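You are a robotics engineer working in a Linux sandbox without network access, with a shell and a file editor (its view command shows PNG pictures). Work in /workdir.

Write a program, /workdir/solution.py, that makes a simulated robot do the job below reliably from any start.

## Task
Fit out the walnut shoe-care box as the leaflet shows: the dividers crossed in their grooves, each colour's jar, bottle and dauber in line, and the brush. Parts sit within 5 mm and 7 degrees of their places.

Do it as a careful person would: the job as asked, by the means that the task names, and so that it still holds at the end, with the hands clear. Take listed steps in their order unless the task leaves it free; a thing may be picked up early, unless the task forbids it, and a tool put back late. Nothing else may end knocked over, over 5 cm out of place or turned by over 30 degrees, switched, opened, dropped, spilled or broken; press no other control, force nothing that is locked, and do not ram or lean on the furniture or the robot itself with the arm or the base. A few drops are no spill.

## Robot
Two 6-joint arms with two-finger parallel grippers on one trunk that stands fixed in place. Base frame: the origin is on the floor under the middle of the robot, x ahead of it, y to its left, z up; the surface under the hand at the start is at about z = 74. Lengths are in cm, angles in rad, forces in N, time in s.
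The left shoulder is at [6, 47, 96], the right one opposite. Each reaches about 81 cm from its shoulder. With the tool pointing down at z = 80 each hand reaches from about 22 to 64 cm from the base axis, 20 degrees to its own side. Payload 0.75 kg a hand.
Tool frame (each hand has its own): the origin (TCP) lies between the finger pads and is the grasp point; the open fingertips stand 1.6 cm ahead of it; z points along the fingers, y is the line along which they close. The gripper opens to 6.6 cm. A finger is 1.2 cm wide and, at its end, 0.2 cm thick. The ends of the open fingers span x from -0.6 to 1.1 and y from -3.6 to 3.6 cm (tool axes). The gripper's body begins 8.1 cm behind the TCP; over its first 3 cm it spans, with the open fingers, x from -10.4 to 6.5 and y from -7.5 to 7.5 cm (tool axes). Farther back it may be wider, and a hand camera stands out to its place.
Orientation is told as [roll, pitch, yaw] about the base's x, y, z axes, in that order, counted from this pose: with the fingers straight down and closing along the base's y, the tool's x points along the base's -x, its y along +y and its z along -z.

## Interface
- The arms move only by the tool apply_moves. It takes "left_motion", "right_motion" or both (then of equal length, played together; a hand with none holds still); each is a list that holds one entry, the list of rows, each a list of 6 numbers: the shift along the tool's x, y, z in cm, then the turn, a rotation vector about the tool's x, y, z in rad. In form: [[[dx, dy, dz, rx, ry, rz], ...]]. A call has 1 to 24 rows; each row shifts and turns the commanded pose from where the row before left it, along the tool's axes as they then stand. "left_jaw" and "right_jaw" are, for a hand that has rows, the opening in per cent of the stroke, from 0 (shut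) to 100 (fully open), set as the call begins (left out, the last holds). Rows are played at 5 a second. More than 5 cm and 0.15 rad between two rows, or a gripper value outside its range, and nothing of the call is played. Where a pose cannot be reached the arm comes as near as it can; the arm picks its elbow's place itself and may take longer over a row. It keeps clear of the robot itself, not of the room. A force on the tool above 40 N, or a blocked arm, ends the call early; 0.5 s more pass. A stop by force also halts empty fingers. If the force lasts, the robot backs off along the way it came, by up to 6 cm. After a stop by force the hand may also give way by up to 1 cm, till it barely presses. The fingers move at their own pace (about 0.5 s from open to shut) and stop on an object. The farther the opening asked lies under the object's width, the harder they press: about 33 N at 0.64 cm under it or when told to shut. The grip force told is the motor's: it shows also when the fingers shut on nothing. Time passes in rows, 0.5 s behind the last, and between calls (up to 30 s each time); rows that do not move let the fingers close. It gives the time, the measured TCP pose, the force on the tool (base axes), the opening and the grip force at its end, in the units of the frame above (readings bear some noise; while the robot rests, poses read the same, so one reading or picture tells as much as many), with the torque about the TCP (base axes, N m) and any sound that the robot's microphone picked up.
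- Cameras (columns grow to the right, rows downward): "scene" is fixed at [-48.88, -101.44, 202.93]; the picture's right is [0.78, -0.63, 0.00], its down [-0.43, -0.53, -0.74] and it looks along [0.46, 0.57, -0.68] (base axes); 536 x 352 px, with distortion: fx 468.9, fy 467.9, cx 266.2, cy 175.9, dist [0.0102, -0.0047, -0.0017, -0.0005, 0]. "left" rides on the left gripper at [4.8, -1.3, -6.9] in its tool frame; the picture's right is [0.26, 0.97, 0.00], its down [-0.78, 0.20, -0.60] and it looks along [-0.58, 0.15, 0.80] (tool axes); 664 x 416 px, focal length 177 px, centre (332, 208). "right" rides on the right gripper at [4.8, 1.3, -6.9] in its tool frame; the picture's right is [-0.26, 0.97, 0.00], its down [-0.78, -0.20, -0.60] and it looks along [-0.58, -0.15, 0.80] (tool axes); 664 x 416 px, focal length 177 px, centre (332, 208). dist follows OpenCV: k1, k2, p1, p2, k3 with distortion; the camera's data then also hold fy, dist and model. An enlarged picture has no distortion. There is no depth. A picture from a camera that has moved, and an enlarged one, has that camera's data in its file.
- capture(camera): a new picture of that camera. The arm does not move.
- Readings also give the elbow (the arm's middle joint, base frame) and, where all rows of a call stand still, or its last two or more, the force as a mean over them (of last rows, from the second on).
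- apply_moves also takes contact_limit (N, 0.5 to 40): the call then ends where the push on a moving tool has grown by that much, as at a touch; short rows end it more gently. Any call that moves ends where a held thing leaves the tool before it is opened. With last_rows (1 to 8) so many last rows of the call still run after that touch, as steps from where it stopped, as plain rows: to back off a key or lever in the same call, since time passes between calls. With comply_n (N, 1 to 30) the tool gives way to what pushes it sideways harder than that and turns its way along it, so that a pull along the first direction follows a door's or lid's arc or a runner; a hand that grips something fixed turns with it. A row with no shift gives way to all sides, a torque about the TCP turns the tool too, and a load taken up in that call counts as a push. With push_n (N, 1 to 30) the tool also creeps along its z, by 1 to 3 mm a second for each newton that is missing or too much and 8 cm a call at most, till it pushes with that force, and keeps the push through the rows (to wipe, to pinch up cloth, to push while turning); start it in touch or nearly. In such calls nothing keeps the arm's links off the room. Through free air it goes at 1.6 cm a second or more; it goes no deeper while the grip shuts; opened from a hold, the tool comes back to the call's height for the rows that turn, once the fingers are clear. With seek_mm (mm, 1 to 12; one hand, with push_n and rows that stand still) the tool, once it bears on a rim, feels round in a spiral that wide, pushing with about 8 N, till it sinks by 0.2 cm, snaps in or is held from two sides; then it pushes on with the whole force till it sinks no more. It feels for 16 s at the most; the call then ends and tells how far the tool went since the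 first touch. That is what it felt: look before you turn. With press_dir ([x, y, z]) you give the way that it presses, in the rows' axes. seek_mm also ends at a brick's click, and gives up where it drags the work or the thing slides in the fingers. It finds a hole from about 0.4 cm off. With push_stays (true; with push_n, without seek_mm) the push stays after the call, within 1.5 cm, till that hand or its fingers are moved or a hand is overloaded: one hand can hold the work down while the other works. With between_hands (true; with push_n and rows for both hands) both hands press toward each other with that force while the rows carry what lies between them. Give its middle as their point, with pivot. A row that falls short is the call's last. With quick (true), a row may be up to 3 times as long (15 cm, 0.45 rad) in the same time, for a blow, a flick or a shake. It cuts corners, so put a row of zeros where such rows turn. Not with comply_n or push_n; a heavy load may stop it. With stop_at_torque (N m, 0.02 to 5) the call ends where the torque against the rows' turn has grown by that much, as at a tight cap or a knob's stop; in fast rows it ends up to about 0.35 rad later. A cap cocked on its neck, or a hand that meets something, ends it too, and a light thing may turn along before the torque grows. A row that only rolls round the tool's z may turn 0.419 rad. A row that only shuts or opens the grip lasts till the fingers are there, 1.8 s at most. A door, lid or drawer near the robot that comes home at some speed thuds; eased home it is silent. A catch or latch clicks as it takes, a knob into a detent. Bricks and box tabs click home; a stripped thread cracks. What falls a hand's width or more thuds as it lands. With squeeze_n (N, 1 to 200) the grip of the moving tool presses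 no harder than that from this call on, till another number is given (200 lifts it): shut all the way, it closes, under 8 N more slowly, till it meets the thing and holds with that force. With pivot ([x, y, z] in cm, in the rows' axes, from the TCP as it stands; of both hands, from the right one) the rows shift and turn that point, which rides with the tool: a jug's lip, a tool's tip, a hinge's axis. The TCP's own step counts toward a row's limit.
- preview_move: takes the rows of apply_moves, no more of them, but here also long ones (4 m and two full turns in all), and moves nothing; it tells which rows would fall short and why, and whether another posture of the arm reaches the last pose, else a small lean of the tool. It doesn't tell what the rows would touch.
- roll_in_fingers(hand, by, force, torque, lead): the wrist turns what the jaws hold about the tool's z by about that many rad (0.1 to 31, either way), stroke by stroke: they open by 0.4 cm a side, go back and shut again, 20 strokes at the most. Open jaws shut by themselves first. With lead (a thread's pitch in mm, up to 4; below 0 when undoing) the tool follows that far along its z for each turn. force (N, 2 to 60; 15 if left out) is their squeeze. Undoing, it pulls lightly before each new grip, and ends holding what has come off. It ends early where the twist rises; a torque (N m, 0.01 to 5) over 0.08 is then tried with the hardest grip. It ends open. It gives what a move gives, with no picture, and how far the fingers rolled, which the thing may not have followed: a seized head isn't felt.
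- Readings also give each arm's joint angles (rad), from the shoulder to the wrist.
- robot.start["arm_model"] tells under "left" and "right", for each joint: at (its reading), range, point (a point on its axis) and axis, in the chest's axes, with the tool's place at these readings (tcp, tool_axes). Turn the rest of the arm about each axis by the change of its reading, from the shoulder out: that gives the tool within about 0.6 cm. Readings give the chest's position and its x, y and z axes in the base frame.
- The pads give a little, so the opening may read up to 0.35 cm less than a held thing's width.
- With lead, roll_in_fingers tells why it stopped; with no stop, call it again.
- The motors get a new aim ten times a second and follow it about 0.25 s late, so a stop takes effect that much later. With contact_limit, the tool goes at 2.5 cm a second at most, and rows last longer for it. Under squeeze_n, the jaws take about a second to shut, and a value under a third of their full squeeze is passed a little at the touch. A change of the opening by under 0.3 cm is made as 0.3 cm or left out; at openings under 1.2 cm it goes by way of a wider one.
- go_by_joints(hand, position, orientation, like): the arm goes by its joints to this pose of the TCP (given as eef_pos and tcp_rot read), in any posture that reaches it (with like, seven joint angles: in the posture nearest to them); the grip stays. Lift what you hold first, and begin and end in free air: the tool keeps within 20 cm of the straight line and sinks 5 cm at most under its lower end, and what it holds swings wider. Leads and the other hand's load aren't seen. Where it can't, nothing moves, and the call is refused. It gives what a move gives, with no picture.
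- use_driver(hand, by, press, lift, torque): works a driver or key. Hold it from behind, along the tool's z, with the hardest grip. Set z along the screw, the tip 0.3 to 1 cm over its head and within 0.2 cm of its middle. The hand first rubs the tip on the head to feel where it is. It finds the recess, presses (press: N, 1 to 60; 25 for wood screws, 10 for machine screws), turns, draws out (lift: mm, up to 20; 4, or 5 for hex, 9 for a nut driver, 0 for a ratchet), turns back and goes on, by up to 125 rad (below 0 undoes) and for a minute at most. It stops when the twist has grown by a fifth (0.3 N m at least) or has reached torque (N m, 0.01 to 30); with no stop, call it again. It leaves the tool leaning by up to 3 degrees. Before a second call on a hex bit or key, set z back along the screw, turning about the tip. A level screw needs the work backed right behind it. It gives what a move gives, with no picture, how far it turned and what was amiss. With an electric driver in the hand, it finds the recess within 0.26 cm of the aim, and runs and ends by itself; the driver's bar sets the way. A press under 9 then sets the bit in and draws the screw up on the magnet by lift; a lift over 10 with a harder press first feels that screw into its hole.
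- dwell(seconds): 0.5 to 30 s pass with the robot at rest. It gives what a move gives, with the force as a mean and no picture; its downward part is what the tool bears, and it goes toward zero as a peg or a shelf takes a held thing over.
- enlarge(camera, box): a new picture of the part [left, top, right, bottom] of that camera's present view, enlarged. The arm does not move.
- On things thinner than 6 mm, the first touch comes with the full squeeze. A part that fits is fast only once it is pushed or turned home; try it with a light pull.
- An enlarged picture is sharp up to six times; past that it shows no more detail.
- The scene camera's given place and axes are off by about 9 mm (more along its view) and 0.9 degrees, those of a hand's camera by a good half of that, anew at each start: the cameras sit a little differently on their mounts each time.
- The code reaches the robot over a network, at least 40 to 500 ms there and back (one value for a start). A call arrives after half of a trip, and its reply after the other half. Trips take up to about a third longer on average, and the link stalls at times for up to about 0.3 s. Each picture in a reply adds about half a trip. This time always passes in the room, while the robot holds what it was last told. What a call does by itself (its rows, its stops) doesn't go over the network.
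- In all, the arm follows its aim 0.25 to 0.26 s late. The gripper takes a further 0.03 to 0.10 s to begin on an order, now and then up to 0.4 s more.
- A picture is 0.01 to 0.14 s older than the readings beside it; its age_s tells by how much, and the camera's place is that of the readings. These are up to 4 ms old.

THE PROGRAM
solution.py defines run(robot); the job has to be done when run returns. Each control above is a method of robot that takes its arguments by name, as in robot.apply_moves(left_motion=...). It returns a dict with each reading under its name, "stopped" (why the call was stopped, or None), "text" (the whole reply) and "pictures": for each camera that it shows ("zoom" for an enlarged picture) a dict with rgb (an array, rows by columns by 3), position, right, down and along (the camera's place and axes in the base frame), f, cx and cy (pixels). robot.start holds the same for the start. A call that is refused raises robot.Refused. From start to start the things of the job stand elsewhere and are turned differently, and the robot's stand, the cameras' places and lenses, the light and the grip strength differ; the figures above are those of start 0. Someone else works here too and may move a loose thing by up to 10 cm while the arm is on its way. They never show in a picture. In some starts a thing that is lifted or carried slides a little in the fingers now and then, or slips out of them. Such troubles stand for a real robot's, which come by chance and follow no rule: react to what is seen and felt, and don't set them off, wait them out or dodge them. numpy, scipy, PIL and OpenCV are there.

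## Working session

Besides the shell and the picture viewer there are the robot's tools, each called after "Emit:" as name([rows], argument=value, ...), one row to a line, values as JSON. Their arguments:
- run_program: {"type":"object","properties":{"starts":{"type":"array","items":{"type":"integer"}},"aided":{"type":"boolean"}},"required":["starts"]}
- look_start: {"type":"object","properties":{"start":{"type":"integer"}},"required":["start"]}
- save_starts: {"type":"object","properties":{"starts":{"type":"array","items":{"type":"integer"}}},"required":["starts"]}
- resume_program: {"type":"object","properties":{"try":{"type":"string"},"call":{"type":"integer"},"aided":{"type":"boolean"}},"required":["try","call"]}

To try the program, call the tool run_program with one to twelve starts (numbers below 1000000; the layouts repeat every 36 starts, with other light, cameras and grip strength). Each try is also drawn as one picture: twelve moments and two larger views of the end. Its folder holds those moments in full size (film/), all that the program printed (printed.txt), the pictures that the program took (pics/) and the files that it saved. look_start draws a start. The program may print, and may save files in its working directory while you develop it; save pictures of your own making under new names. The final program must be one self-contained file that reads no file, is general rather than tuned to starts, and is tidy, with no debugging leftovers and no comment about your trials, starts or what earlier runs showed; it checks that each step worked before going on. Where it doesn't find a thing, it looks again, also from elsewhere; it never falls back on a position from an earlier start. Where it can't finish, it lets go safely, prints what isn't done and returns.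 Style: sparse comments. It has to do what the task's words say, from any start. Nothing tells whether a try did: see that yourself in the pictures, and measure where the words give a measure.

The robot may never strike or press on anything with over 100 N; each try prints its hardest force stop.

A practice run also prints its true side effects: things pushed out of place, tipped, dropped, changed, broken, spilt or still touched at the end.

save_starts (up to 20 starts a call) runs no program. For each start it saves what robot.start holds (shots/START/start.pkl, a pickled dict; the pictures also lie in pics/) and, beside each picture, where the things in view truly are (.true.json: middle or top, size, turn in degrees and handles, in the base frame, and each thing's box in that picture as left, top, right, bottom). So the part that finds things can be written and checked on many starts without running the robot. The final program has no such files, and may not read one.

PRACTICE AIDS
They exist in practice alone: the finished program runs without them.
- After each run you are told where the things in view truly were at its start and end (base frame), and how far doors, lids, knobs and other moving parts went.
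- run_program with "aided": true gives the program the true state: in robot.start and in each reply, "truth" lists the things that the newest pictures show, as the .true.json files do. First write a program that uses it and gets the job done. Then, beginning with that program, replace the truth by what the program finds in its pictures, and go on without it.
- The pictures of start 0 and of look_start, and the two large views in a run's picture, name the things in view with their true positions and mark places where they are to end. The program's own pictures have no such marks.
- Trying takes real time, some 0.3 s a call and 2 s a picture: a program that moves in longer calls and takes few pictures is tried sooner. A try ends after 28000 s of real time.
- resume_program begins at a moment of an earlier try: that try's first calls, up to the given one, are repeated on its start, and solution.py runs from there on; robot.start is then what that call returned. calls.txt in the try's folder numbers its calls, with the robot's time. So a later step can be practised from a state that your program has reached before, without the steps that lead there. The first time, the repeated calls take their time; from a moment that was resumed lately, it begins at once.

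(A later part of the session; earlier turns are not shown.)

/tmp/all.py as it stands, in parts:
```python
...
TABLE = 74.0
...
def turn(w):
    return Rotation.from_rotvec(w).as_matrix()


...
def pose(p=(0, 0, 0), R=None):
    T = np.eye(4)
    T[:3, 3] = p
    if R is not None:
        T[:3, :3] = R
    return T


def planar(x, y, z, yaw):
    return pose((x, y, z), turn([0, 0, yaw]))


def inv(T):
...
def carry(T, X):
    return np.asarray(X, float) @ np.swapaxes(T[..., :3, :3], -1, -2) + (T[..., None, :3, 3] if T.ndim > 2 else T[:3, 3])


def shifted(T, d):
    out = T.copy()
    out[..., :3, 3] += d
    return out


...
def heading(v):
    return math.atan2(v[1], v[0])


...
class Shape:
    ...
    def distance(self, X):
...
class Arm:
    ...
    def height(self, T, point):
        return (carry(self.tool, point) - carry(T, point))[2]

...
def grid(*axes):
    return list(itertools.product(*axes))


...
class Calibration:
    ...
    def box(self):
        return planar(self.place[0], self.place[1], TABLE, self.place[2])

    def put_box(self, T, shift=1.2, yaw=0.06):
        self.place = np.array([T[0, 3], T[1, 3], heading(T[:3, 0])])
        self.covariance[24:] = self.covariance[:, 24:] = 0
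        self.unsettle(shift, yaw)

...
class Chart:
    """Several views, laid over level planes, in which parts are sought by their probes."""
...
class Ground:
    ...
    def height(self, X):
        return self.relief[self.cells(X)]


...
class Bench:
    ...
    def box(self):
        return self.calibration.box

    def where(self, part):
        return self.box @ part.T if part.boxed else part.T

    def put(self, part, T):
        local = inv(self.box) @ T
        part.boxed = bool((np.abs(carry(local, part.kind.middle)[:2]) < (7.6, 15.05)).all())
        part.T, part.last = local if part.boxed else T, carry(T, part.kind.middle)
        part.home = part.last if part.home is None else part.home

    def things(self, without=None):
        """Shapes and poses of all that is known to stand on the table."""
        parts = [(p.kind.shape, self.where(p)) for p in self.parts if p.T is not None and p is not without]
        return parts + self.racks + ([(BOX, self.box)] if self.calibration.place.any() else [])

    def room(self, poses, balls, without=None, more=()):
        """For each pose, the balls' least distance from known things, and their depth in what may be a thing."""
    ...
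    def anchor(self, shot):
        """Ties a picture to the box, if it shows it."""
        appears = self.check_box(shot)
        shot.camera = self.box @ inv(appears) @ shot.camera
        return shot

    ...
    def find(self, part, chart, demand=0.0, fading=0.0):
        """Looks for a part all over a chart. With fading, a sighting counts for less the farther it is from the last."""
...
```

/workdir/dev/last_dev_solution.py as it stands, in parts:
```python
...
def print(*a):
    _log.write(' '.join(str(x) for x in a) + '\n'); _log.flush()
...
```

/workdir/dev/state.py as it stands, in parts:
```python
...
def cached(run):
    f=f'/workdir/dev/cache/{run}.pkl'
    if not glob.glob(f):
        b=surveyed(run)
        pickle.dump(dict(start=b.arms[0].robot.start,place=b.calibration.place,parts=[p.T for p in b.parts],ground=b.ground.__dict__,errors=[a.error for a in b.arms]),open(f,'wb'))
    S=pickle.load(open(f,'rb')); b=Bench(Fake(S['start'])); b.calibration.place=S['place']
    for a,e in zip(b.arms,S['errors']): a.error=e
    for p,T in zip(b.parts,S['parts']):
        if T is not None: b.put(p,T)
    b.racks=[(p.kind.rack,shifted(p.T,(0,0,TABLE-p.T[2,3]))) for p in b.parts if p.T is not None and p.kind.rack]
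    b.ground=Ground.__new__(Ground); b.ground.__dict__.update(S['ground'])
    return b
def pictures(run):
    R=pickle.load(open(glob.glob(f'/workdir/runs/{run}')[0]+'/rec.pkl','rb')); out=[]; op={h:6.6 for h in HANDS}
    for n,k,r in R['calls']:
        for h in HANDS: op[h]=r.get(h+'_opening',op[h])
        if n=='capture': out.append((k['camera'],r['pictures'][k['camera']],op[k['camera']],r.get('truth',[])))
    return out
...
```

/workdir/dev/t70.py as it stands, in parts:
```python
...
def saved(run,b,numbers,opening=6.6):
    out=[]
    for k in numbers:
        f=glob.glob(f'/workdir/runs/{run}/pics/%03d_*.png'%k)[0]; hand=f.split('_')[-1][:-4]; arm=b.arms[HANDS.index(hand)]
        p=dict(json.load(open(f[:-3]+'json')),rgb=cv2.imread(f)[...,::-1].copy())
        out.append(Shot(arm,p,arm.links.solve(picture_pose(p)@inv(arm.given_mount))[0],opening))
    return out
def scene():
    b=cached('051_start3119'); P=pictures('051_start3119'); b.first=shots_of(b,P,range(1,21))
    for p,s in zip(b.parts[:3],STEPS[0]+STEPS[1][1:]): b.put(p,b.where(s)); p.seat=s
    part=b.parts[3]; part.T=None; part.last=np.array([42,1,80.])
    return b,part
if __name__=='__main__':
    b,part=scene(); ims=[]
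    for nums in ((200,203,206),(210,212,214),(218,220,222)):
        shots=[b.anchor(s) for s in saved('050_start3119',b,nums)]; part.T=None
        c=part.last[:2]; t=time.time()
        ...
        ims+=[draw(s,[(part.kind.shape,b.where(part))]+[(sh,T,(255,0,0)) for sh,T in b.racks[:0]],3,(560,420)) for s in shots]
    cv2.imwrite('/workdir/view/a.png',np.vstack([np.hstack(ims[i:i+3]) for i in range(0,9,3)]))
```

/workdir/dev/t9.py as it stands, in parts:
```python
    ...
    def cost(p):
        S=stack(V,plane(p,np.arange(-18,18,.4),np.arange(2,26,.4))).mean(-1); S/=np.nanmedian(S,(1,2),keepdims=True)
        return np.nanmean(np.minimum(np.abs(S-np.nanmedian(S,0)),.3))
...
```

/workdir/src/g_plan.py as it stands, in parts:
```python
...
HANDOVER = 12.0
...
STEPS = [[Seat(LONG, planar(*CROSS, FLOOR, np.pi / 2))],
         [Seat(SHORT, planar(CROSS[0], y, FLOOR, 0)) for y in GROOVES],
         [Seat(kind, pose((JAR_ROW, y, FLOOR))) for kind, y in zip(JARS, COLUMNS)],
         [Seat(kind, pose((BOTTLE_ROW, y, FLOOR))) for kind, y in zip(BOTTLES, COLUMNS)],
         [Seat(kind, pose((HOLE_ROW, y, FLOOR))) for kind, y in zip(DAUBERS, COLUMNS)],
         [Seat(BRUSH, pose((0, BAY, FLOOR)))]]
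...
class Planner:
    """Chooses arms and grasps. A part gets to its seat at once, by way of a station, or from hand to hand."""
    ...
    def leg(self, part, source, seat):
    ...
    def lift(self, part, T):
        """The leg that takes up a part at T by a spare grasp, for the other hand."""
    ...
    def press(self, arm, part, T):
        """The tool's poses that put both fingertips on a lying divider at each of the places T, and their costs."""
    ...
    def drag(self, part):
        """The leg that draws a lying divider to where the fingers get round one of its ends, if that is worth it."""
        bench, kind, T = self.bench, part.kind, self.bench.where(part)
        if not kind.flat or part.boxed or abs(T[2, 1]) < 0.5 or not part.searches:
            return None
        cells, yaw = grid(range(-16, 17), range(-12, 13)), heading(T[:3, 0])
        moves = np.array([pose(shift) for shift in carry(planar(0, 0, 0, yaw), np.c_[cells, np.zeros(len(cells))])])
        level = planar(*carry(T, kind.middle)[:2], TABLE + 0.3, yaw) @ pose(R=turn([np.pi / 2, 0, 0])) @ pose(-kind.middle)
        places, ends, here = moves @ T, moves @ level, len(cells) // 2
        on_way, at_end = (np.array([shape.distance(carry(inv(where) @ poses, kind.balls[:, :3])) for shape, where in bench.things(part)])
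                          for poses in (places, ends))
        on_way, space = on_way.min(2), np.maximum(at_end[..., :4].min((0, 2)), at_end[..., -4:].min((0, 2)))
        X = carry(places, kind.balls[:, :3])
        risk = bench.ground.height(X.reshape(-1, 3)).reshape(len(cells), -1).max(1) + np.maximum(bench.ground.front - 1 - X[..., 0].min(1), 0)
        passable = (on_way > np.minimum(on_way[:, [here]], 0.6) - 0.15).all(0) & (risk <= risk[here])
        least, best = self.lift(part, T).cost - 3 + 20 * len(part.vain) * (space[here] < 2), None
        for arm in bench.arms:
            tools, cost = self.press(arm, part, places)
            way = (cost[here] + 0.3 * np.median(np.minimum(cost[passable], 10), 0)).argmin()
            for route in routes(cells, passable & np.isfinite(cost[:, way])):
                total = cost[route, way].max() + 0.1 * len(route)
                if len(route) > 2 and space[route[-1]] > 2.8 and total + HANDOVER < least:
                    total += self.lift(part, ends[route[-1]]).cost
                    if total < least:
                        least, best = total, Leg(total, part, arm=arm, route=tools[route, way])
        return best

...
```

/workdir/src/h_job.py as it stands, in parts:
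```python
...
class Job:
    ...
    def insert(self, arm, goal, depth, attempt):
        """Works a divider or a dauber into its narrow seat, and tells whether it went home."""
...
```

```bash
cd /workdir/dev && cat > t72.py <<'EOF'
from state import *
def lying(kind,c,yaw,tilt,sign=1):
    return planar(*c,math.radians(yaw))@pose(R=turn([math.radians(tilt)*sign,0,0]))@pose(-kind.middle)
def show(b,part,tag):
    for vain in (0,1):
        part.vain=[part.last]*vain
        pl=Planner(b); t=time.time(); leg=pl.drag(part); lift=pl.lift(part,b.where(part))
        print(tag,'vain',vain,'lift',round(lift.cost,1),lift.grasp[:3,3].round(1) if np.isfinite(lift.cost) else '','drag',leg and round(leg.cost,1),round(time.time()-t,1),'s',leg and (leg.arm.hand,leg.route[0,:3,2].round(2),(leg.route[-1]-leg.route[0])[:3,3].round(1),len(leg.route)))
if __name__=='__main__':
  for run in ('052_start2401','052_start2402','052_start2403','052_start2404','052_start2405'):
    b=cached(run); P=pictures(run); seen=set()
    for _,_,_,truth in P[20:]:
        for t in truth:
            if 'divider' in t['name'] and 45<t['tilt']<135 and t['centre'][2]<76.3:
                key=t['name'][:5]
                if key in seen: continue
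                seen.add(key); part=b.parts[0] if 'long' in key else min(b.parts[1:4],key=lambda p:np.linalg.norm(p.last-t['centre']))
                old=part.T
                for sign in (1,-1):
                    b.put(part,lying(part.kind,t['centre'],t['yaw'],t['tilt'],sign))
                    print(run,key,t['centre'],t['yaw'],t['tilt'],'up',part.T[2,:3].round(2),'box',b.box[:2,3].round(1),round(math.degrees(heading(b.box[:3,0]))),'room',b.room(part.T[None],part.kind.balls,part)[0].round(2))
                    if b.room(part.T[None],part.kind.balls,part)[0][0]>-0.5: show(b,part,'   ')
                    if t['tilt']==90: break
                b.put(part,old)
EOF
python3 t72.py; python3 - <<'EOF'
import sys; sys.path.insert(0,'/workdir/dev')
from t70 import *
from t72 import show
b,part=scene()
shots=[b.anchor(s) for s in saved('050_start3119',b,(200,203,206))]; part.T=None
c=part.last[:2]; b.find(part,Chart(shots,c-21,c+21),0,0.01)
show(b,part,'3119')
EOF
```

```text
052_start2401 long  [31.9, 6.3, 74.3] -90.0 90 up [0. 1. 0.] box [43.3  1.3] 2 room [-0.6]
052_start2401 short [33.8, -5.2, 74.3] 95.0 90 up [0. 1. 0.] box [43.3  1.3] 2 room [-0.]
    vain 0 lift inf  drag None 1.2 s None
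    vain 1 lift inf  drag None 1.2 s None
052_start2402 long  [33.8, -6.2, 75.5] -65.0 94 up [ 0.    1.   -0.07] box [51.2 -9.3] -2 room [-0.9]
052_start2402 long  [33.8, -6.2, 75.5] -65.0 94 up [ 0.   -1.   -0.07] box [51.2 -9.3] -2 room [-0.7]
052_start2402 short [40.2, -33.3, 76.1] 8.0 90 up [0. 1. 0.] box [51.2 -9.3] -2 room [-0.2]
    vain 0 lift inf  drag 14.6 1.4 s ('right', array([ 0.,  0., -1.]), array([ 4.1, -0.4,  0. ]), 5)
    vain 1 lift inf  drag 14.6 1.3 s ('right', array([ 0.,  0., -1.]), array([ 4.1, -0.4,  0. ]), 5)
052_start2403 long  [37.5, -15.3, 74.8] -91.0 72 up [0.   0.95 0.31] box [ 46.4 -13.2] -1 room [-0.54]
052_start2403 long  [37.5, -15.3, 74.8] -91.0 72 up [ 0.   -0.95  0.31] box [ 46.4 -13.2] -1 room [-0.54]
052_start2404 long  [30.7, -1.5, 74.8] -92.0 108 up [ 0.    0.95 -0.31] box [41.6 -7.3] -2 room [-0.52]
052_start2404 long  [30.7, -1.5, 74.8] -92.0 108 up [ 0.   -0.95 -0.31] box [41.6 -7.3] -2 room [0.07]
    vain 0 lift inf  drag None 1.3 s None
    vain 1 lift inf  drag None 1.3 s None
052_start2404 short [27.2, -24.7, 74.8] 12.0 108 up [ 0.    0.95 -0.31] box [41.6 -7.3] -2 room [-0.67]
052_start2404 short [27.2, -24.7, 74.8] 12.0 108 up [ 0.   -0.95 -0.31] box [41.6 -7.3] -2 room [0.07]
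    vain 0 lift 15.8 [4.2 1.6 1.7] drag None 1.2 s None
    vain 1 lift 15.8 [4.2 1.6 1.7] drag None 1.2 s None
052_start2405 long  [42.2, 8.1, 74.8] -89.0 109 up [ 0.    0.95 -0.33] box [51.5  1.8] 0 room [-0.28]
    vain 0 lift 23.1 [10.  -1.4  1.7] drag None 1.3 s None
    vain 1 lift 23.1 [10.  -1.4  1.7] drag None 1.3 s None
052_start2405 long  [42.2, 8.1, 74.8] -89.0 109 up [ 0.   -0.95 -0.33] box [51.5  1.8] 0 room [-0.18]
    vain 0 lift 21.9 [10.3  1.4  1.7] drag None 1.3 s None
    vain 1 lift 21.9 [10.3  1.4  1.7] drag None 1.3 s None
   box fit 0.7 0.67 858 [-0.06  -0.082  0.037 -0.004  0.002  0.001]
   box fit 0.76 0.73 721 [ 0.065  0.04  -0.005  0.002 -0.001  0.001]
   box fit 0.65 0.59 686 [-0.136 -0.007 -0.033  0.001  0.002  0.001]
   find short divider 28 1.41 0 [41.83  2.12 74.99 -0.03  0.89  0.46]
3119 vain 0 lift inf  drag 16.7 1.5 s ('left', array([ 0.2 ,  0.03, -0.98]), array([-1.1,  7.9,  0. ]), 9)
3119 vain 1 lift inf  drag 16.7 1.4 s ('left', array([ 0.2 ,  0.03, -0.98]), array([-1.1,  7.9,  0. ]), 9)
```

```bash
cd /workdir/dev && cat > t73.py <<'EOF'
from t72 import *
def cases():
  for run in ('052_start2401','052_start2402','052_start2403','052_start2404','052_start2405'):
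    b=cached(run); P=pictures(run); seen=set(); box=None; homes={}
    for _,_,_,truth in P[:20]:
        for t in truth:
            if 'divider' in t['name']: homes[t['name']]=t
    for t in homes.values():
        part=b.parts[0] if 'long' in t['name'] else min(b.parts[1:4],key=lambda p:np.linalg.norm(p.last-t['centre']))
        b.put(part,planar(*t['centre'][:2],74.8,math.radians(t['yaw'])))
    b.racks=[(p.kind.rack,shifted(p.T,(0,0,TABLE-p.T[2,3]))) for p in b.parts if p.T is not None and p.kind.rack]
    for _,_,_,truth in P[20:]:
        for t in truth:
            if 'box' in t['name'] and 'centre' in t: box=t
        for t in truth:
            if 'divider' in t['name'] and 45<t['tilt']<135 and t['centre'][2]<76.3 and box:
                key=t['name'][:5]
                if key in seen: continue
                seen.add(key); part=b.parts[0] if 'long' in key else min(b.parts[1:4],key=lambda p:np.linalg.norm(p.last-t['centre']))
                yaw=math.radians(box['yaw']); yaw=yaw if math.cos(yaw-heading(b.box[:3,0]))>0 else yaw+np.pi
                b.calibration.put_box(planar(*box['centre'][:2],TABLE,yaw))
                if 'short' in key: b.put(b.parts[0],b.where(STEPS[0][0]))
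                T=max((lying(part.kind,t['centre'],t['yaw'],t['tilt'],sign) for sign in (1,-1)),key=lambda T:b.room(T[None],part.kind.balls,part)[0][0])
                b.put(part,T)
                yield run[-4:]+' '+key,b,part
if __name__=='__main__':
  for tag,b,part in cases():
    print(tag,part.last,'box',b.box[:2,3].round(1),round(math.degrees(heading(b.box[:3,0]))),'room',b.room(part.T[None],part.kind.balls,part)[0].round(2),'front',b.ground.front)
    show(b,part,'   ')
    pl=Planner(b)
    for arm in b.arms: print('     press',arm.hand,pl.press(arm,part,part.T[None])[1].round(1))
EOF
python3 t73.py
```

```text
2401 long  [31.9  6.3 74.3] box [43.8  0.2] 91 room [-74.] front 22.895143824000893
    vain 0 lift 17.2 [ 9.8 -1.5  1.7] drag None 0.0 s None
    vain 1 lift 17.2 [ 9.8 -1.5  1.7] drag None 0.0 s None
     press left [[inf inf inf inf inf inf inf inf inf inf inf inf]]
     press right [[inf inf inf inf inf inf inf inf inf inf inf inf]]
2401 short [33.8 -5.2 74.3] box [44.1  0.4] 92 room [-74.] front 22.895143824000893
    vain 0 lift 14.1 [-4.8  1.5  1.7] drag None 0.0 s None
    vain 1 lift 14.1 [-4.8  1.5  1.7] drag None 0.0 s None
     press left [[inf inf inf inf inf inf inf inf inf inf inf inf]]
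     press right [[inf inf inf inf inf inf inf inf inf inf inf inf]]
2402 long  [33.8 -6.2 75.5] box [51.4 -9.9] 87 room [-0.76] front 35.93158988378344
    vain 0 lift 12.8 [-3.8 -1.6  1.7] drag None 1.1 s None
    vain 1 lift 12.8 [-3.8 -1.6  1.7] drag None 1.1 s None
     press left [[ inf 14.9 14.8  inf  inf  inf  inf  inf 15.2 13.7  inf  inf]]
     press right [[0.7 0.3 0.5 1.  2.1 inf 2.2 0.9 0.3 0.1 0.6 1.5]]
2402 short [ 40.2 -33.3  76.1] box [ 51.6 -10.1] 88 room [-0.2] front 35.93158988378344
    vain 0 lift inf  drag 14.3 1.4 s ('right', array([ 0.,  0., -1.]), array([ 5.4, -2.3,  0. ]), 6)
    vain 1 lift inf  drag 14.3 1.3 s ('right', array([ 0.,  0., -1.]), array([ 5.4, -2.3,  0. ]), 6)
     press left [[inf inf inf inf inf inf inf inf inf inf inf inf]]
     press right [[0.3 0.2 0.1 0.3 0.5 1.1 0.3 0.1 0.1 0.2 0.4 0.7]]
2403 long  [ 37.5 -15.3  74.8] box [ 46.8 -12.8] -91 room [-73.93] front 25.67148665055275
    vain 0 lift 18.6 [-9.8 -1.5  1.7] drag None 0.0 s None
    vain 1 lift 18.6 [-9.8 -1.5  1.7] drag None 0.0 s None
     press left [[inf inf inf inf inf inf inf inf inf inf inf inf]]
     press right [[inf inf inf inf inf inf inf inf inf inf inf inf]]
2404 long  [30.7 -1.5 74.8] box [41.5 -7. ] -91 room [-73.93] front 27.11064241300227
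    vain 0 lift 18.9 [-9.6  1.4  1.7] drag None 0.0 s None
    vain 1 lift 18.9 [-9.6  1.4  1.7] drag None 0.0 s None
     press left [[inf inf inf inf inf inf inf inf inf inf inf inf]]
     press right [[inf inf inf inf inf inf inf inf inf inf inf inf]]
2404 short [ 27.2 -24.7  74.8] box [41.9 -7.7] -91 room [0.07] front 27.11064241300227
    vain 0 lift 15.8 [4.2 1.6 1.7] drag None 1.1 s None
    vain 1 lift 15.8 [4.2 1.6 1.7] drag 14.5 3.6 s ('right', array([ 0.,  0., -1.]), array([3.7, 1.8, 0. ]), 5)
     press left [[inf inf inf inf inf inf inf inf inf inf inf inf]]
     press right [[0.9 0.7 0.4 0.6 1.6 2.8 1.6 0.6 0.3 0.7 1.1 1.2]]
2405 long  [42.2  8.1 74.8] box [52.2  1.4] 89 room [-73.96] front 36.4467224999103
    vain 0 lift 15.9 [-3.5  1.5  1.7] drag None 0.0 s None
    vain 1 lift 15.9 [-3.5  1.5  1.7] drag None 0.0 s None
     press left [[inf inf inf inf inf inf inf inf inf inf inf inf]]
     press right [[inf inf inf inf inf inf inf inf inf inf inf inf]]
```

```bash
cd /workdir/dev && sed -i "s/yaw=math.radians(box\['yaw'\]);/yaw=math.radians(box['yaw']-90);/" t73.py && python3 t73.py
```

```text
2401 long  [31.9  6.3 74.3] box [43.8  0.2] 1 room [-0.47] front 22.895143824000893
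    vain 0 lift 17.2 [3.8 1.4 1.7] drag None 2.6 s None
    vain 1 lift 17.2 [3.8 1.4 1.7] drag None 2.5 s None
     press left [[inf 0.2 0.2 0.3 0.4 2.1 0.3 0.1 0.  0.1 0.3 0.7]]
     press right [[inf 0.9 2.1 inf inf inf inf inf 2.6 0.9 0.5 0.7]]
2401 short [33.8 -5.2 74.3] box [44.1  0.4] 2 room [-0.] front 22.895143824000893
    vain 0 lift inf  drag 14.4 1.6 s ('right', array([ 0.,  0., -1.]), array([-2. , -0.2,  0. ]), 3)
    vain 1 lift inf  drag 14.4 1.6 s ('right', array([ 0.,  0., -1.]), array([-2. , -0.2,  0. ]), 3)
     press left [[inf inf 2.3 1.  0.6 0.7 1.4 1.  2.1 inf inf inf]]
     press right [[inf 0.9 0.  0.1 0.3 0.8 1.1 0.2 0.2 0.4 2.2 inf]]
2402 long  [33.8 -6.2 75.5] box [51.4 -9.9] -3 room [-0.76] front 35.93158988378344
    vain 0 lift 12.6 [-3.5 -1.5  1.7] drag None 1.1 s None
    vain 1 lift 12.6 [-3.5 -1.5  1.7] drag None 1.0 s None
     press left [[ inf 14.9 14.6  inf  inf  inf  inf  inf 14.8 13.7  inf  inf]]
     press right [[0.7 0.3 0.3 0.3 0.8 inf 0.7 0.1 0.  0.1 0.6 1.5]]
2402 short [ 40.2 -33.3  76.1] box [ 51.6 -10.1] -2 room [-0.2] front 35.93158988378344
    vain 0 lift inf  drag 14.3 1.4 s ('right', array([ 0.,  0., -1.]), array([ 5.4, -2.3,  0. ]), 6)
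    vain 1 lift inf  drag 14.3 1.4 s ('right', array([ 0.,  0., -1.]), array([ 5.4, -2.3,  0. ]), 6)
     press left [[inf inf inf inf inf inf inf inf inf inf inf inf]]
     press right [[0.3 0.2 0.1 0.3 0.5 1.1 0.3 0.1 0.1 0.2 0.4 0.7]]
2403 long  [ 37.5 -15.3  74.8] box [ 46.8 -12.8] -1 room [0.02] front 25.67148665055275
    vain 0 lift inf  drag None 1.3 s None
    vain 1 lift inf  drag None 1.4 s None
     press left [[inf inf inf inf inf inf inf inf inf inf inf inf]]
     press right [[0.6 0.3 0.9 2.  inf inf inf inf 1.1 0.1 0.6 1.6]]
2404 long  [30.7 -1.5 74.8] box [41.5 -7. ] -1 room [0.07] front 27.11064241300227
    vain 0 lift inf  drag None 1.3 s None
    vain 1 lift inf  drag None 1.3 s None
     press left [[inf 1.8 0.2 0.6 2.3 inf 3.2 0.5 0.1 0.1 0.3 0.6]]
     press right [[inf 1.8 0.2 0.2 0.8 3.6 1.4 0.1 0.1 0.1 0.4 0.7]]
2404 short [ 27.2 -24.7  74.8] box [41.9 -7.7] -1 room [0.07] front 27.11064241300227
    vain 0 lift 15.8 [4.2 1.6 1.7] drag None 1.2 s None
    vain 1 lift 15.8 [4.2 1.6 1.7] drag 14.7 1.2 s ('right', array([ 0.,  0., -1.]), array([0.1, 4.1, 0. ]), 5)
     press left [[inf inf inf inf inf inf inf inf inf inf inf inf]]
     press right [[0.9 0.7 0.4 0.6 1.6 2.8 1.6 0.6 0.3 0.7 1.1 1.2]]
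2405 long  [42.2  8.1 74.8] box [52.2  1.4] -1 room [0.04] front 36.4467224999103
    vain 0 lift 20.8 [10.3  1.4  1.7] drag None 1.2 s None
    vain 1 lift 20.8 [10.3  1.4  1.7] drag None 1.2 s None
     press left [[0.4 0.2 0.2 0.9 3.7 inf inf 1.4 0.  0.1 0.3 0.7]]
     press right [[inf inf inf inf inf inf inf inf inf inf inf inf]]
```

```bash
cd /workdir/dev && cat > t74.py <<'EOF'
from t73 import *
import matplotlib; matplotlib.use('Agg')
EOF
cat > t74.py <<'EOF'
from t73 import *
ims=[]
for tag,b,part in cases():
    if 'long' not in tag or '2402' in tag: continue
    im=np.full((560,400,3),255,np.uint8); S=7
    def px(X): return np.c_[(40-X[:,1])*S*0+ (X[:,0]-15)*S,(40-X[:,1])*S].astype(int)
    G=np.array(grid(np.arange(15,72,.15),np.arange(-40,40,.15),[74.4]))
    H=b.ground.height(G)
    for u,h in zip(px(G),H):
        if h>0 and u[0]<400 and u[1]<560: im[u[1],u[0]]=(200,200,255)
    for (shape,T),col in [(t,(90,90,90)) for t in b.things(part)]+[((part.kind.shape,part.T),(0,160,255))]:
        for z,f in ((74.4,1.6),(75.2,1)):
            G[:,2]=z; m=shape.distance(carry(inv(T),G))<0.1
            for u in px(G[m]):
                if u[0]<400 and u[1]<560: im[u[1],u[0]]=np.minimum(np.array(col)*f,255)
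    cv2.putText(im,tag,(5,20),0,.6,(0,0,0)); ims.append(im)
cv2.imwrite('/workdir/view/a.png',np.hstack(ims))
EOF
python3 t74.py
```

```text
(no output)
```

View /workdir/view/a.png

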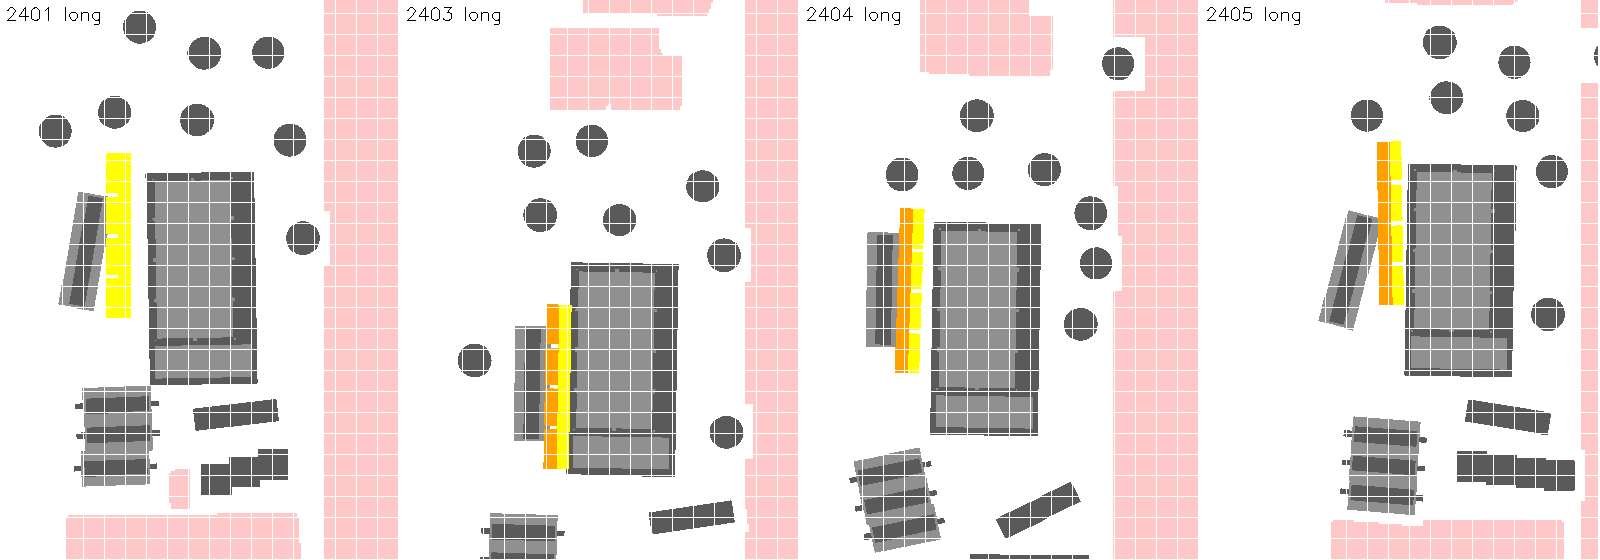

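```bash
cd /workdir && python3 - <<'EOF'
p='src/g_plan.py'; s=open(p).read()
s=s.replace('''        on_way, space = on_way.min(2), np.maximum(at_end[..., :4].min((0, 2)), at_end[..., -4:].min((0, 2)))
''','''        on_way, tight = on_way.min(2), 2 * np.clip(2.5 - np.maximum(at_end[..., :4].min((0, 2)), at_end[..., -4:].min((0, 2))), 0, 2.5)
''')
s=s.replace('''        least, best = self.lift(part, T).cost - 3 + 20 * len(part.vain) * (space[here] < 2), None
''','''        least, best = self.lift(part, T).cost + tight[here] * (1 + len(part.vain)) - 4, None
''')
s=s.replace('''                total = cost[route, way].max() + 0.1 * len(route)
                if len(route) > 2 and space[route[-1]] > 2.8 and total + HANDOVER < least:
''','''                total = cost[route, way].max() + 0.1 * len(route) + tight[route[-1]]
                if len(route) > 2 and tight[route[-1]] < 3.5 and total + HANDOVER < least:
''')
open(p,'w').write(s)
EOF
cd dev && python3 t73.py | grep -v press
```

```text
2401 long  [31.9  6.3 74.3] box [43.8  0.2] 1 room [-0.47] front 22.895143824000893
    vain 0 lift 17.2 [3.8 1.4 1.7] drag None 2.2 s None
    vain 1 lift 17.2 [3.8 1.4 1.7] drag None 2.2 s None
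2401 short [33.8 -5.2 74.3] box [44.1  0.4] 2 room [-0.] front 22.895143824000893
    vain 0 lift inf  drag 14.4 2.1 s ('right', array([ 0.,  0., -1.]), array([-2. , -0.2,  0. ]), 3)
    vain 1 lift inf  drag 14.4 2.1 s ('right', array([ 0.,  0., -1.]), array([-2. , -0.2,  0. ]), 3)
2402 long  [33.8 -6.2 75.5] box [51.4 -9.9] -3 room [-0.76] front 35.93158988378344
    vain 0 lift 12.6 [-3.5 -1.5  1.7] drag None 1.0 s None
    vain 1 lift 12.6 [-3.5 -1.5  1.7] drag None 1.1 s None
2402 short [ 40.2 -33.3  76.1] box [ 51.6 -10.1] -2 room [-0.2] front 35.93158988378344
    vain 0 lift inf  drag 14.3 1.9 s ('right', array([ 0.,  0., -1.]), array([ 5.2, -1.3,  0. ]), 6)
    vain 1 lift inf  drag 14.3 2.0 s ('right', array([ 0.,  0., -1.]), array([ 5.2, -1.3,  0. ]), 6)
2403 long  [ 37.5 -15.3  74.8] box [ 46.8 -12.8] -1 room [0.02] front 25.67148665055275
    vain 0 lift inf  drag 20.8 1.4 s ('right', array([ 0.2 , -0.  , -0.98]), array([-0.1, -5. ,  0. ]), 6)
    vain 1 lift inf  drag 20.8 1.3 s ('right', array([ 0.2 , -0.  , -0.98]), array([-0.1, -5. ,  0. ]), 6)
2404 long  [30.7 -1.5 74.8] box [41.5 -7. ] -1 room [0.07] front 27.11064241300227
    vain 0 lift inf  drag 21.4 2.4 s ('right', array([ 0.,  0., -1.]), array([0.1, 2. , 0. ]), 3)
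    vain 1 lift inf  drag 21.4 2.3 s ('right', array([ 0.,  0., -1.]), array([0.1, 2. , 0. ]), 3)
2404 short [ 27.2 -24.7  74.8] box [41.9 -7.7] -1 room [0.07] front 27.11064241300227
    vain 0 lift 15.8 [4.2 1.6 1.7] drag 14.7 1.2 s ('right', array([ 0.,  0., -1.]), array([0.1, 4.1, 0. ]), 5)
    vain 1 lift 15.8 [4.2 1.6 1.7] drag 14.7 1.2 s ('right', array([ 0.,  0., -1.]), array([0.1, 4.1, 0. ]), 5)
2405 long  [42.2  8.1 74.8] box [52.2  1.4] -1 room [0.04] front 36.4467224999103
    vain 0 lift 20.8 [10.3  1.4  1.7] drag None 1.7 s None
    vain 1 lift 20.8 [10.3  1.4  1.7] drag 21.0 1.8 s ('left', array([ 0.2 ,  0.  , -0.98]), array([-1., -2.,  0.]), 3)
```

```bash
cd /workdir && ./build.sh dev/hook.py dev/drop3.py dev/main_exp.py && python3 -c "import ast;ast.parse(open('solution.py').read())" && cat build.sh && tail -12 solution.py
```

```text
#!/bin/bash
cd /workdir; cat src/*.py "$@" > solution.py; python3 -m py_compile solution.py
def _drag(self, leg):
    print('   true before', _true(leg.arm)); _plain_drag(self, leg); print('   true after', _true(leg.arm))
Job.pick, Job.drag = _pick, _drag
Job.advance = lambda self: STEPS[1] not in self.checked and _plain_advance(self)
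def run(robot):
    np.set_printoptions(suppress=True, linewidth=200)
    robot = Recorder(robot)
    try:
        Job(robot).run()
    except Exception:
        print(traceback.format_exc())
    robot.save()
```

Emit:
run_program(starts=[2401,2402,2403,2404,2405,2407], aided=true)

```text
start 2401: the program ran to its end; ended at 692 s after 305 calls; force stops 0; side effects: none; picture: runs/053_start2401/film.png
truly, at the start (base frame, cm): walnut shoe-care box middle [43.0, 0.7, 76.2], turned -89.0 degrees; long divider middle [27.3, 4.1, 76.5], turned -100.0 degrees; short divider middle [31.2, -18.4, 76.5], turned 2.0 degrees; short divider middle [31.3, -22.6, 76.5], turned 2.0 degrees; short divider middle [31.5, -26.8, 76.5], turned 2.0 degrees; black polish jar middle [58.0, 5.3, 76.6], turned 96.0 degrees; black tint bottle middle [31.2, 23.5, 78.2], turned -46.0 degrees; black dauber middle [53.4, -27.0, 79.8], turned -75.0 degrees; brown polish jar middle [56.3, 19.3, 76.6], turned -113.0 degrees; brown tint bottle middle [53.3, 31.8, 78.2], turned -151.0 degrees; brown dauber middle [45.2, -29.2, 79.8], turned -75.0 degrees; red polish jar middle [44.2, 31.8, 76.6], turned 26.0 degrees; red tint bottle middle [22.8, 20.7, 78.2], turned 132.0 degrees; red dauber middle [41.2, -30.3, 79.8], turned -75.0 degrees; blue polish jar middle [43.0, 22.3, 76.6], turned 82.0 degrees; blue tint bottle middle [34.9, 35.6, 78.2], turned -12.0 degrees
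truly, at the end (base frame, cm): walnut shoe-care box middle [44.1, 0.3, 76.2], turned -90.0 degrees; long divider middle [43.0, 3.1, 76.7], turned -90.0 degrees; short divider middle [42.9, 8.9, 76.7], turned 1.0 degrees; short divider middle [43.0, -2.7, 76.7], turned 0.0 degrees; short divider middle [43.0, 3.1, 76.7], turned 0.0 degrees; black polish jar middle [58.0, 5.3, 76.6], turned 96.0 degrees; black tint bottle middle [31.2, 23.5, 78.2], turned -46.0 degrees; black dauber middle [53.4, -27.0, 79.8], turned -75.0 degrees; brown polish jar middle [56.3, 19.3, 76.6], turned -113.0 degrees; brown tint bottle middle [53.3, 31.8, 78.2], turned -151.0 degrees; brown dauber middle [45.2, -29.2, 79.8], turned -75.0 degrees; red polish jar middle [44.2, 31.8, 76.6], turned 26.0 degrees; red tint bottle middle [22.8, 20.7, 78.2], turned 132.0 degrees; red dauber middle [41.2, -30.3, 79.8], turned -75.0 degrees; blue polish jar middle [43.0, 22.3, 76.6], turned 82.0 degrees; blue tint bottle middle [34.9, 35.6, 78.2], turned -12.0 degrees

start 2402: the program ran to its end; ended at 904 s after 400 calls; force stops 0; side effects: none; picture: runs/053_start2402/film.png
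truly, at the start (base frame, cm): walnut shoe-care box middle [51.4, -9.9, 76.2], turned -93.0 degrees; long divider middle [36.1, -5.8, 76.5], turned -99.0 degrees; short divider middle [40.1, -31.0, 76.5], turned 8.0 degrees; short divider middle [40.7, -35.2, 76.5], turned 8.0 degrees; short divider middle [41.3, -39.4, 76.5], turned 8.0 degrees; black polish jar middle [66.6, -12.1, 76.6], turned -129.0 degrees; black tint bottle middle [57.9, 10.4, 78.2], turned 103.0 degrees; black dauber middle [74.7, -36.3, 79.8], turned -72.0 degrees; brown polish jar middle [36.8, 13.6, 76.6], turned -144.0 degrees; brown tint bottle middle [66.5, -3.5, 78.2], turned -126.0 degrees; brown dauber middle [66.7, -38.8, 79.8], turned -72.0 degrees; red polish jar middle [57.8, 17.8, 76.6], turned -8.0 degrees; red tint bottle middle [43.5, 25.3, 78.2], turned -138.0 degrees; red dauber middle [62.7, -40.1, 79.8], turned -72.0 degrees; blue polish jar middle [45.6, 10.5, 76.6], turned -67.0 degrees; blue tint bottle middle [72.4, 30.1, 78.2], turned 86.0 degrees
truly, at the end (base frame, cm): walnut shoe-care box middle [51.4, -10.0, 76.2], turned -92.0 degrees; long divider middle [50.4, -7.3, 76.7], turned -92.0 degrees; short divider middle [50.7, -1.5, 76.7], turned 178.0 degrees; short divider middle [50.2, -13.1, 76.7], turned -2.0 degrees; short divider middle [50.4, -7.3, 76.7], turned 178.0 degrees; black polish jar middle [66.6, -12.1, 76.6], turned -129.0 degrees; black tint bottle middle [57.9, 10.4, 78.2], turned 103.0 degrees; black dauber middle [74.7, -36.3, 79.8], turned -72.0 degrees; brown polish jar middle [36.8, 13.6, 76.6], turned -144.0 degrees; brown tint bottle middle [66.5, -3.5, 78.2], turned -126.0 degrees; brown dauber middle [66.7, -38.8, 79.8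], turned -72.0 degrees; red polish jar middle [57.8, 17.8, 76.6], turned -8.0 degrees; red tint bottle middle [43.5, 25.3, 78.2], turned -138.0 degrees; red dauber middle [62.7, -40.1, 79.8], turned -72.0 degrees; blue polish jar middle [45.6, 10.5, 76.6], turned -67.0 degrees; blue tint bottle middle [72.4, 30.1, 78.2], turned 86.0 degrees

start 2403: the program ran to its end; ended at 3659 s after 1438 calls; force stops 0; side effects: valet jar blue on the floor; picture: runs/053_start2403/film.png
truly, at the start (base frame, cm): walnut shoe-care box middle [46.8, -12.8, 76.2], turned -91.0 degrees; long divider middle [33.9, -14.8, 76.5], turned -91.0 degrees; short divider middle [33.1, -35.6, 76.5], turned -2.0 degrees; short divider middle [33.0, -39.8, 76.5], turned -2.0 degrees; short divider middle [32.9, -44.0, 76.5], turned -2.0 degrees; black polish jar middle [62.1, -21.3, 76.6], turned 65.0 degrees; black tint bottle middle [42.7, 20.3, 78.2], turned -98.0 degrees; black dauber middle [59.9, -43.2, 79.8], turned -81.0 degrees; brown polish jar middle [35.4, 9.7, 76.6], turned 118.0 degrees; brown tint bottle middle [58.6, 13.9, 78.2], turned 44.0 degrees; brown dauber middle [51.7, -44.6, 79.8], turned -81.0 degrees; red polish jar middle [61.7, 4.0, 76.6], turned -56.0 degrees; red tint bottle middle [34.4, 18.8, 78.2], turned -2.0 degrees; red dauber middle [47.5, -45.2, 79.8], turned -81.0 degrees; blue polish jar middle [26.1, -11.1, 76.6], turned -153.0 degrees; blue tint bottle middle [46.7, 9.0, 78.2], turned -15.0 degrees
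truly, at the end (base frame, cm): walnut shoe-care box middle [40.8, -11.9, 76.2], turned -108.0 degrees; long divider middle [44.1, -16.2, 80.0], turned -18.0 degrees; short divider middle [29.6, -16.9, 75.2], turned 72.0 degrees; short divider middle [42.3, -3.4, 76.7], turned 162.0 degrees; short divider middle [40.6, -8.9, 76.7], turned -18.0 degrees; black polish jar middle [62.1, -21.3, 76.6], turned 65.0 degrees; black tint bottle middle [42.9, 20.2, 78.2], turned -97.0 degrees; black dauber middle [59.9, -43.2, 79.8], turned -81.0 degrees; brown polish jar middle [42.2, 11.8, 76.6], turned 153.0 degrees; brown tint bottle middle [58.6, 13.9, 78.2], turned 44.0 degrees; brown dauber middle [51.7, -44.6, 79.8], turned -81.0 degrees; red polish jar middle [61.7, 4.0, 76.6], turned -56.0 degrees; red tint bottle middle [30.2, 22.9, 76.3], turned 61.0 degrees; red dauber middle [47.5, -45.2, 79.8], turned -81.0 degrees; blue tint bottle middle [45.3, 15.2, 76.3], turned 63.0 degrees; blue dauber middle [55.8, -43.9, 79.8], turned -81.0 degrees

start 2404: the program ran to its end; ended at 815 s after 352 calls; force stops 0; side effects: none; picture: runs/053_start2404/film.png
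truly, at the start (base frame, cm): walnut shoe-care box middle [41.5, -7.0, 76.2], turned -91.0 degrees; long divider middle [27.0, -1.4, 76.5], turned -91.0 degrees; short divider middle [28.1, -27.3, 76.5], turned 12.0 degrees; short divider middle [29.0, -31.4, 76.5], turned 12.0 degrees; short divider middle [29.9, -35.5, 76.5], turned 12.0 degrees; black polish jar middle [55.0, -5.7, 76.6], turned 64.0 degrees; black tint bottle middle [49.5, 16.3, 78.2], turned 79.0 degrees; black dauber middle [54.4, -41.0, 79.8], turned -90.0 degrees; brown polish jar middle [39.7, 23.8, 76.6], turned -101.0 degrees; brown tint bottle middle [38.6, 15.6, 78.2], turned 179.0 degrees; brown dauber middle [46.0, -41.0, 79.8], turned -90.0 degrees; red polish jar middle [56.2, 10.1, 76.6], turned -91.0 degrees; red tint bottle middle [59.7, 31.6, 78.2], turned -85.0 degrees; red dauber middle [41.8, -41.0, 79.8], turned -90.0 degrees; blue polish jar middle [29.1, 15.1, 76.6], turned -166.0 degrees; blue tint bottle middle [57.1, 3.0, 78.2], turned 151.0 degrees
truly, at the end (base frame, cm): walnut shoe-care box middle [41.6, -6.9, 76.2], turned -91.0 degrees; long divider middle [40.5, -4.2, 76.7], turned -91.0 degrees; short divider middle [40.5, 1.6, 76.7], turned -1.0 degrees; short divider middle [40.4, -9.9, 76.7], turned -1.0 degrees; short divider middle [40.5, -4.2, 76.7], turned 179.0 degrees; black polish jar middle [55.0, -5.7, 76.6], turned 64.0 degrees; black tint bottle middle [49.5, 16.3, 78.2], turned 79.0 degrees; black dauber middle [54.4, -41.0, 79.8], turned -90.0 degrees; brown polish jar middle [39.7, 23.8, 76.6], turned -101.0 degrees; brown tint bottle middle [38.6, 15.6, 78.2], turned 179.0 degrees; brown dauber middle [46.0, -41.0, 79.8], turned -90.0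 degrees; red polish jar middle [56.2, 10.1, 76.6], turned -91.0 degrees; red tint bottle middle [59.7, 31.6, 78.2], turned -85.0 degrees; red dauber middle [41.8, -41.0, 79.8], turned -90.0 degrees; blue polish jar middle [29.1, 15.1, 76.6], turned -166.0 degrees; blue tint bottle middle [57.1, 3.0, 78.2], turned 151.0 degrees

start 2405: the program ran to its end; ended at 1013 s after 370 calls; force stops 0; side effects: none; picture: runs/053_start2405/film.png
truly, at the start (base frame, cm): walnut shoe-care box middle [51.5, 1.8, 76.2], turned -90.0 degrees; long divider middle [36.5, 1.4, 76.5], turned -105.0 degrees; short divider middle [41.7, -22.3, 76.5], turned -5.0 degrees; short divider middle [41.3, -26.5, 76.5], turned -5.0 degrees; short divider middle [41.0, -30.7, 76.5], turned -5.0 degrees; black polish jar middle [73.8, 32.1, 76.6], turned 17.0 degrees; black tint bottle middle [38.9, 23.5, 78.2], turned -109.0 degrees; black dauber middle [66.5, -27.9, 79.8], turned -96.0 degrees; brown polish jar middle [49.3, 34.0, 76.6], turned -9.0 degrees; brown tint bottle middle [60.0, 31.2, 78.2], turned -109.0 degrees; brown dauber middle [58.2, -27.0, 79.8], turned -96.0 degrees; red polish jar middle [64.8, -4.8, 76.6], turned 105.0 degrees; red tint bottle middle [61.2, 23.5, 78.2], turned -68.0 degrees; red dauber middle [54.0, -26.6, 79.8], turned -96.0 degrees; blue polish jar middle [50.2, 26.1, 76.6], turned 157.0 degrees; blue tint bottle middle [65.3, 15.5, 78.2], turned 55.0 degrees
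truly, at the end (base frame, cm): walnut shoe-care box middle [52.1, 1.4, 76.2], turned -91.0 degrees; long divider middle [51.1, 4.1, 76.7], turned -91.0 degrees; short divider middle [51.2, 9.9, 76.7], turned 179.0 degrees; short divider middle [50.9, -1.7, 76.7], turned -1.0 degrees; short divider middle [51.1, 4.2, 76.7], turned -1.0 degrees; black polish jar middle [73.8, 32.1, 76.6], turned 17.0 degrees; black tint bottle middle [38.9, 23.5, 78.2], turned -109.0 degrees; black dauber middle [66.5, -27.9, 79.8], turned -96.0 degrees; brown polish jar middle [49.3, 34.0, 76.6], turned -9.0 degrees; brown tint bottle middle [60.0, 31.2, 78.2], turned -109.0 degrees; brown dauber middle [58.4, -27.6, 79.8], turned -101.0 degrees; red polish jar middle [64.8, -4.8, 76.6], turned 105.0 degrees; red tint bottle middle [61.2, 23.5, 78.2], turned -68.0 degrees; red dauber middle [54.0, -26.6, 79.8], turned -96.0 degrees; blue tint bottle middle [65.3, 15.5, 78.2], turned 55.0 degrees; blue dauber middle [62.4, -27.5, 79.8], turned -96.0 degrees

start 2407: the program ran to its end; ended at 871 s after 365 calls; force stops 1, the hardest at 40 N; side effects: none; picture: runs/053_start2407/film.png
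truly, at the start (base frame, cm): walnut shoe-care box middle [40.8, -1.5, 76.2], turned -93.0 degrees; long divider middle [26.6, -5.7, 76.5], turned -81.0 degrees; short divider middle [28.4, -25.1, 76.5], turned -3.0 degrees; short divider middle [28.2, -29.3, 76.5], turned -3.0 degrees; short divider middle [28.0, -33.5, 76.5], turned -3.0 degrees; black polish jar middle [44.3, 20.7, 76.6], turned 91.0 degrees; black tint bottle middle [36.4, 26.3, 78.2], turned -44.0 degrees; black dauber middle [54.1, -35.0, 79.8], turned -85.0 degrees; brown polish jar middle [28.2, 15.1, 76.6], turned 100.0 degrees; brown tint bottle middle [62.0, 25.0, 78.2], turned 84.0 degrees; brown dauber middle [45.8, -35.8, 79.8], turned -85.0 degrees; red polish jar middle [56.5, 3.3, 76.6], turned -46.0 degrees; red tint bottle middle [26.1, 27.3, 78.2], turned 55.0 degrees; red dauber middle [41.6, -36.2, 79.8], turned -85.0 degrees; blue polish jar middle [58.2, 36.5, 76.6], turned -52.0 degrees; blue tint bottle middle [47.9, 28.7, 78.2], turned -105.0 degrees
truly, at the end (base frame, cm): walnut shoe-care box middle [40.9, -1.4, 76.2], turned -93.0 degrees; long divider middle [40.0, 1.4, 76.7], turned -93.0 degrees; short divider middle [40.2, 7.2, 76.7], turned -3.0 degrees; short divider middle [39.7, -4.4, 76.7], turned -3.0 degrees; short divider middle [40.0, 1.3, 76.7], turned -3.0 degrees; black polish jar middle [44.3, 20.7, 76.6], turned 91.0 degrees; black tint bottle middle [36.4, 26.3, 78.2], turned -44.0 degrees; black dauber middle [54.1, -35.0, 79.8], turned -85.0 degrees; brown polish jar middle [28.2, 15.1, 76.6], turned 100.0 degrees; brown tint bottle middle [62.0, 25.0, 78.2], turned 84.0 degrees; brown dauber middle [45.8, -35.8, 79.8], turned -85.0 degrees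; red polish jar middle [56.5, 3.3, 76.6], turned -46.0 degrees; red tint bottle middle [26.1, 27.3, 78.2], turned 55.0 degrees; red dauber middle [41.6, -36.2, 79.8], turned -85.0 degrees; blue polish jar middle [58.2, 36.5, 76.6], turned -52.0 degrees; blue tint bottle middle [47.9, 28.7, 78.2], turned -105.0 degrees
```

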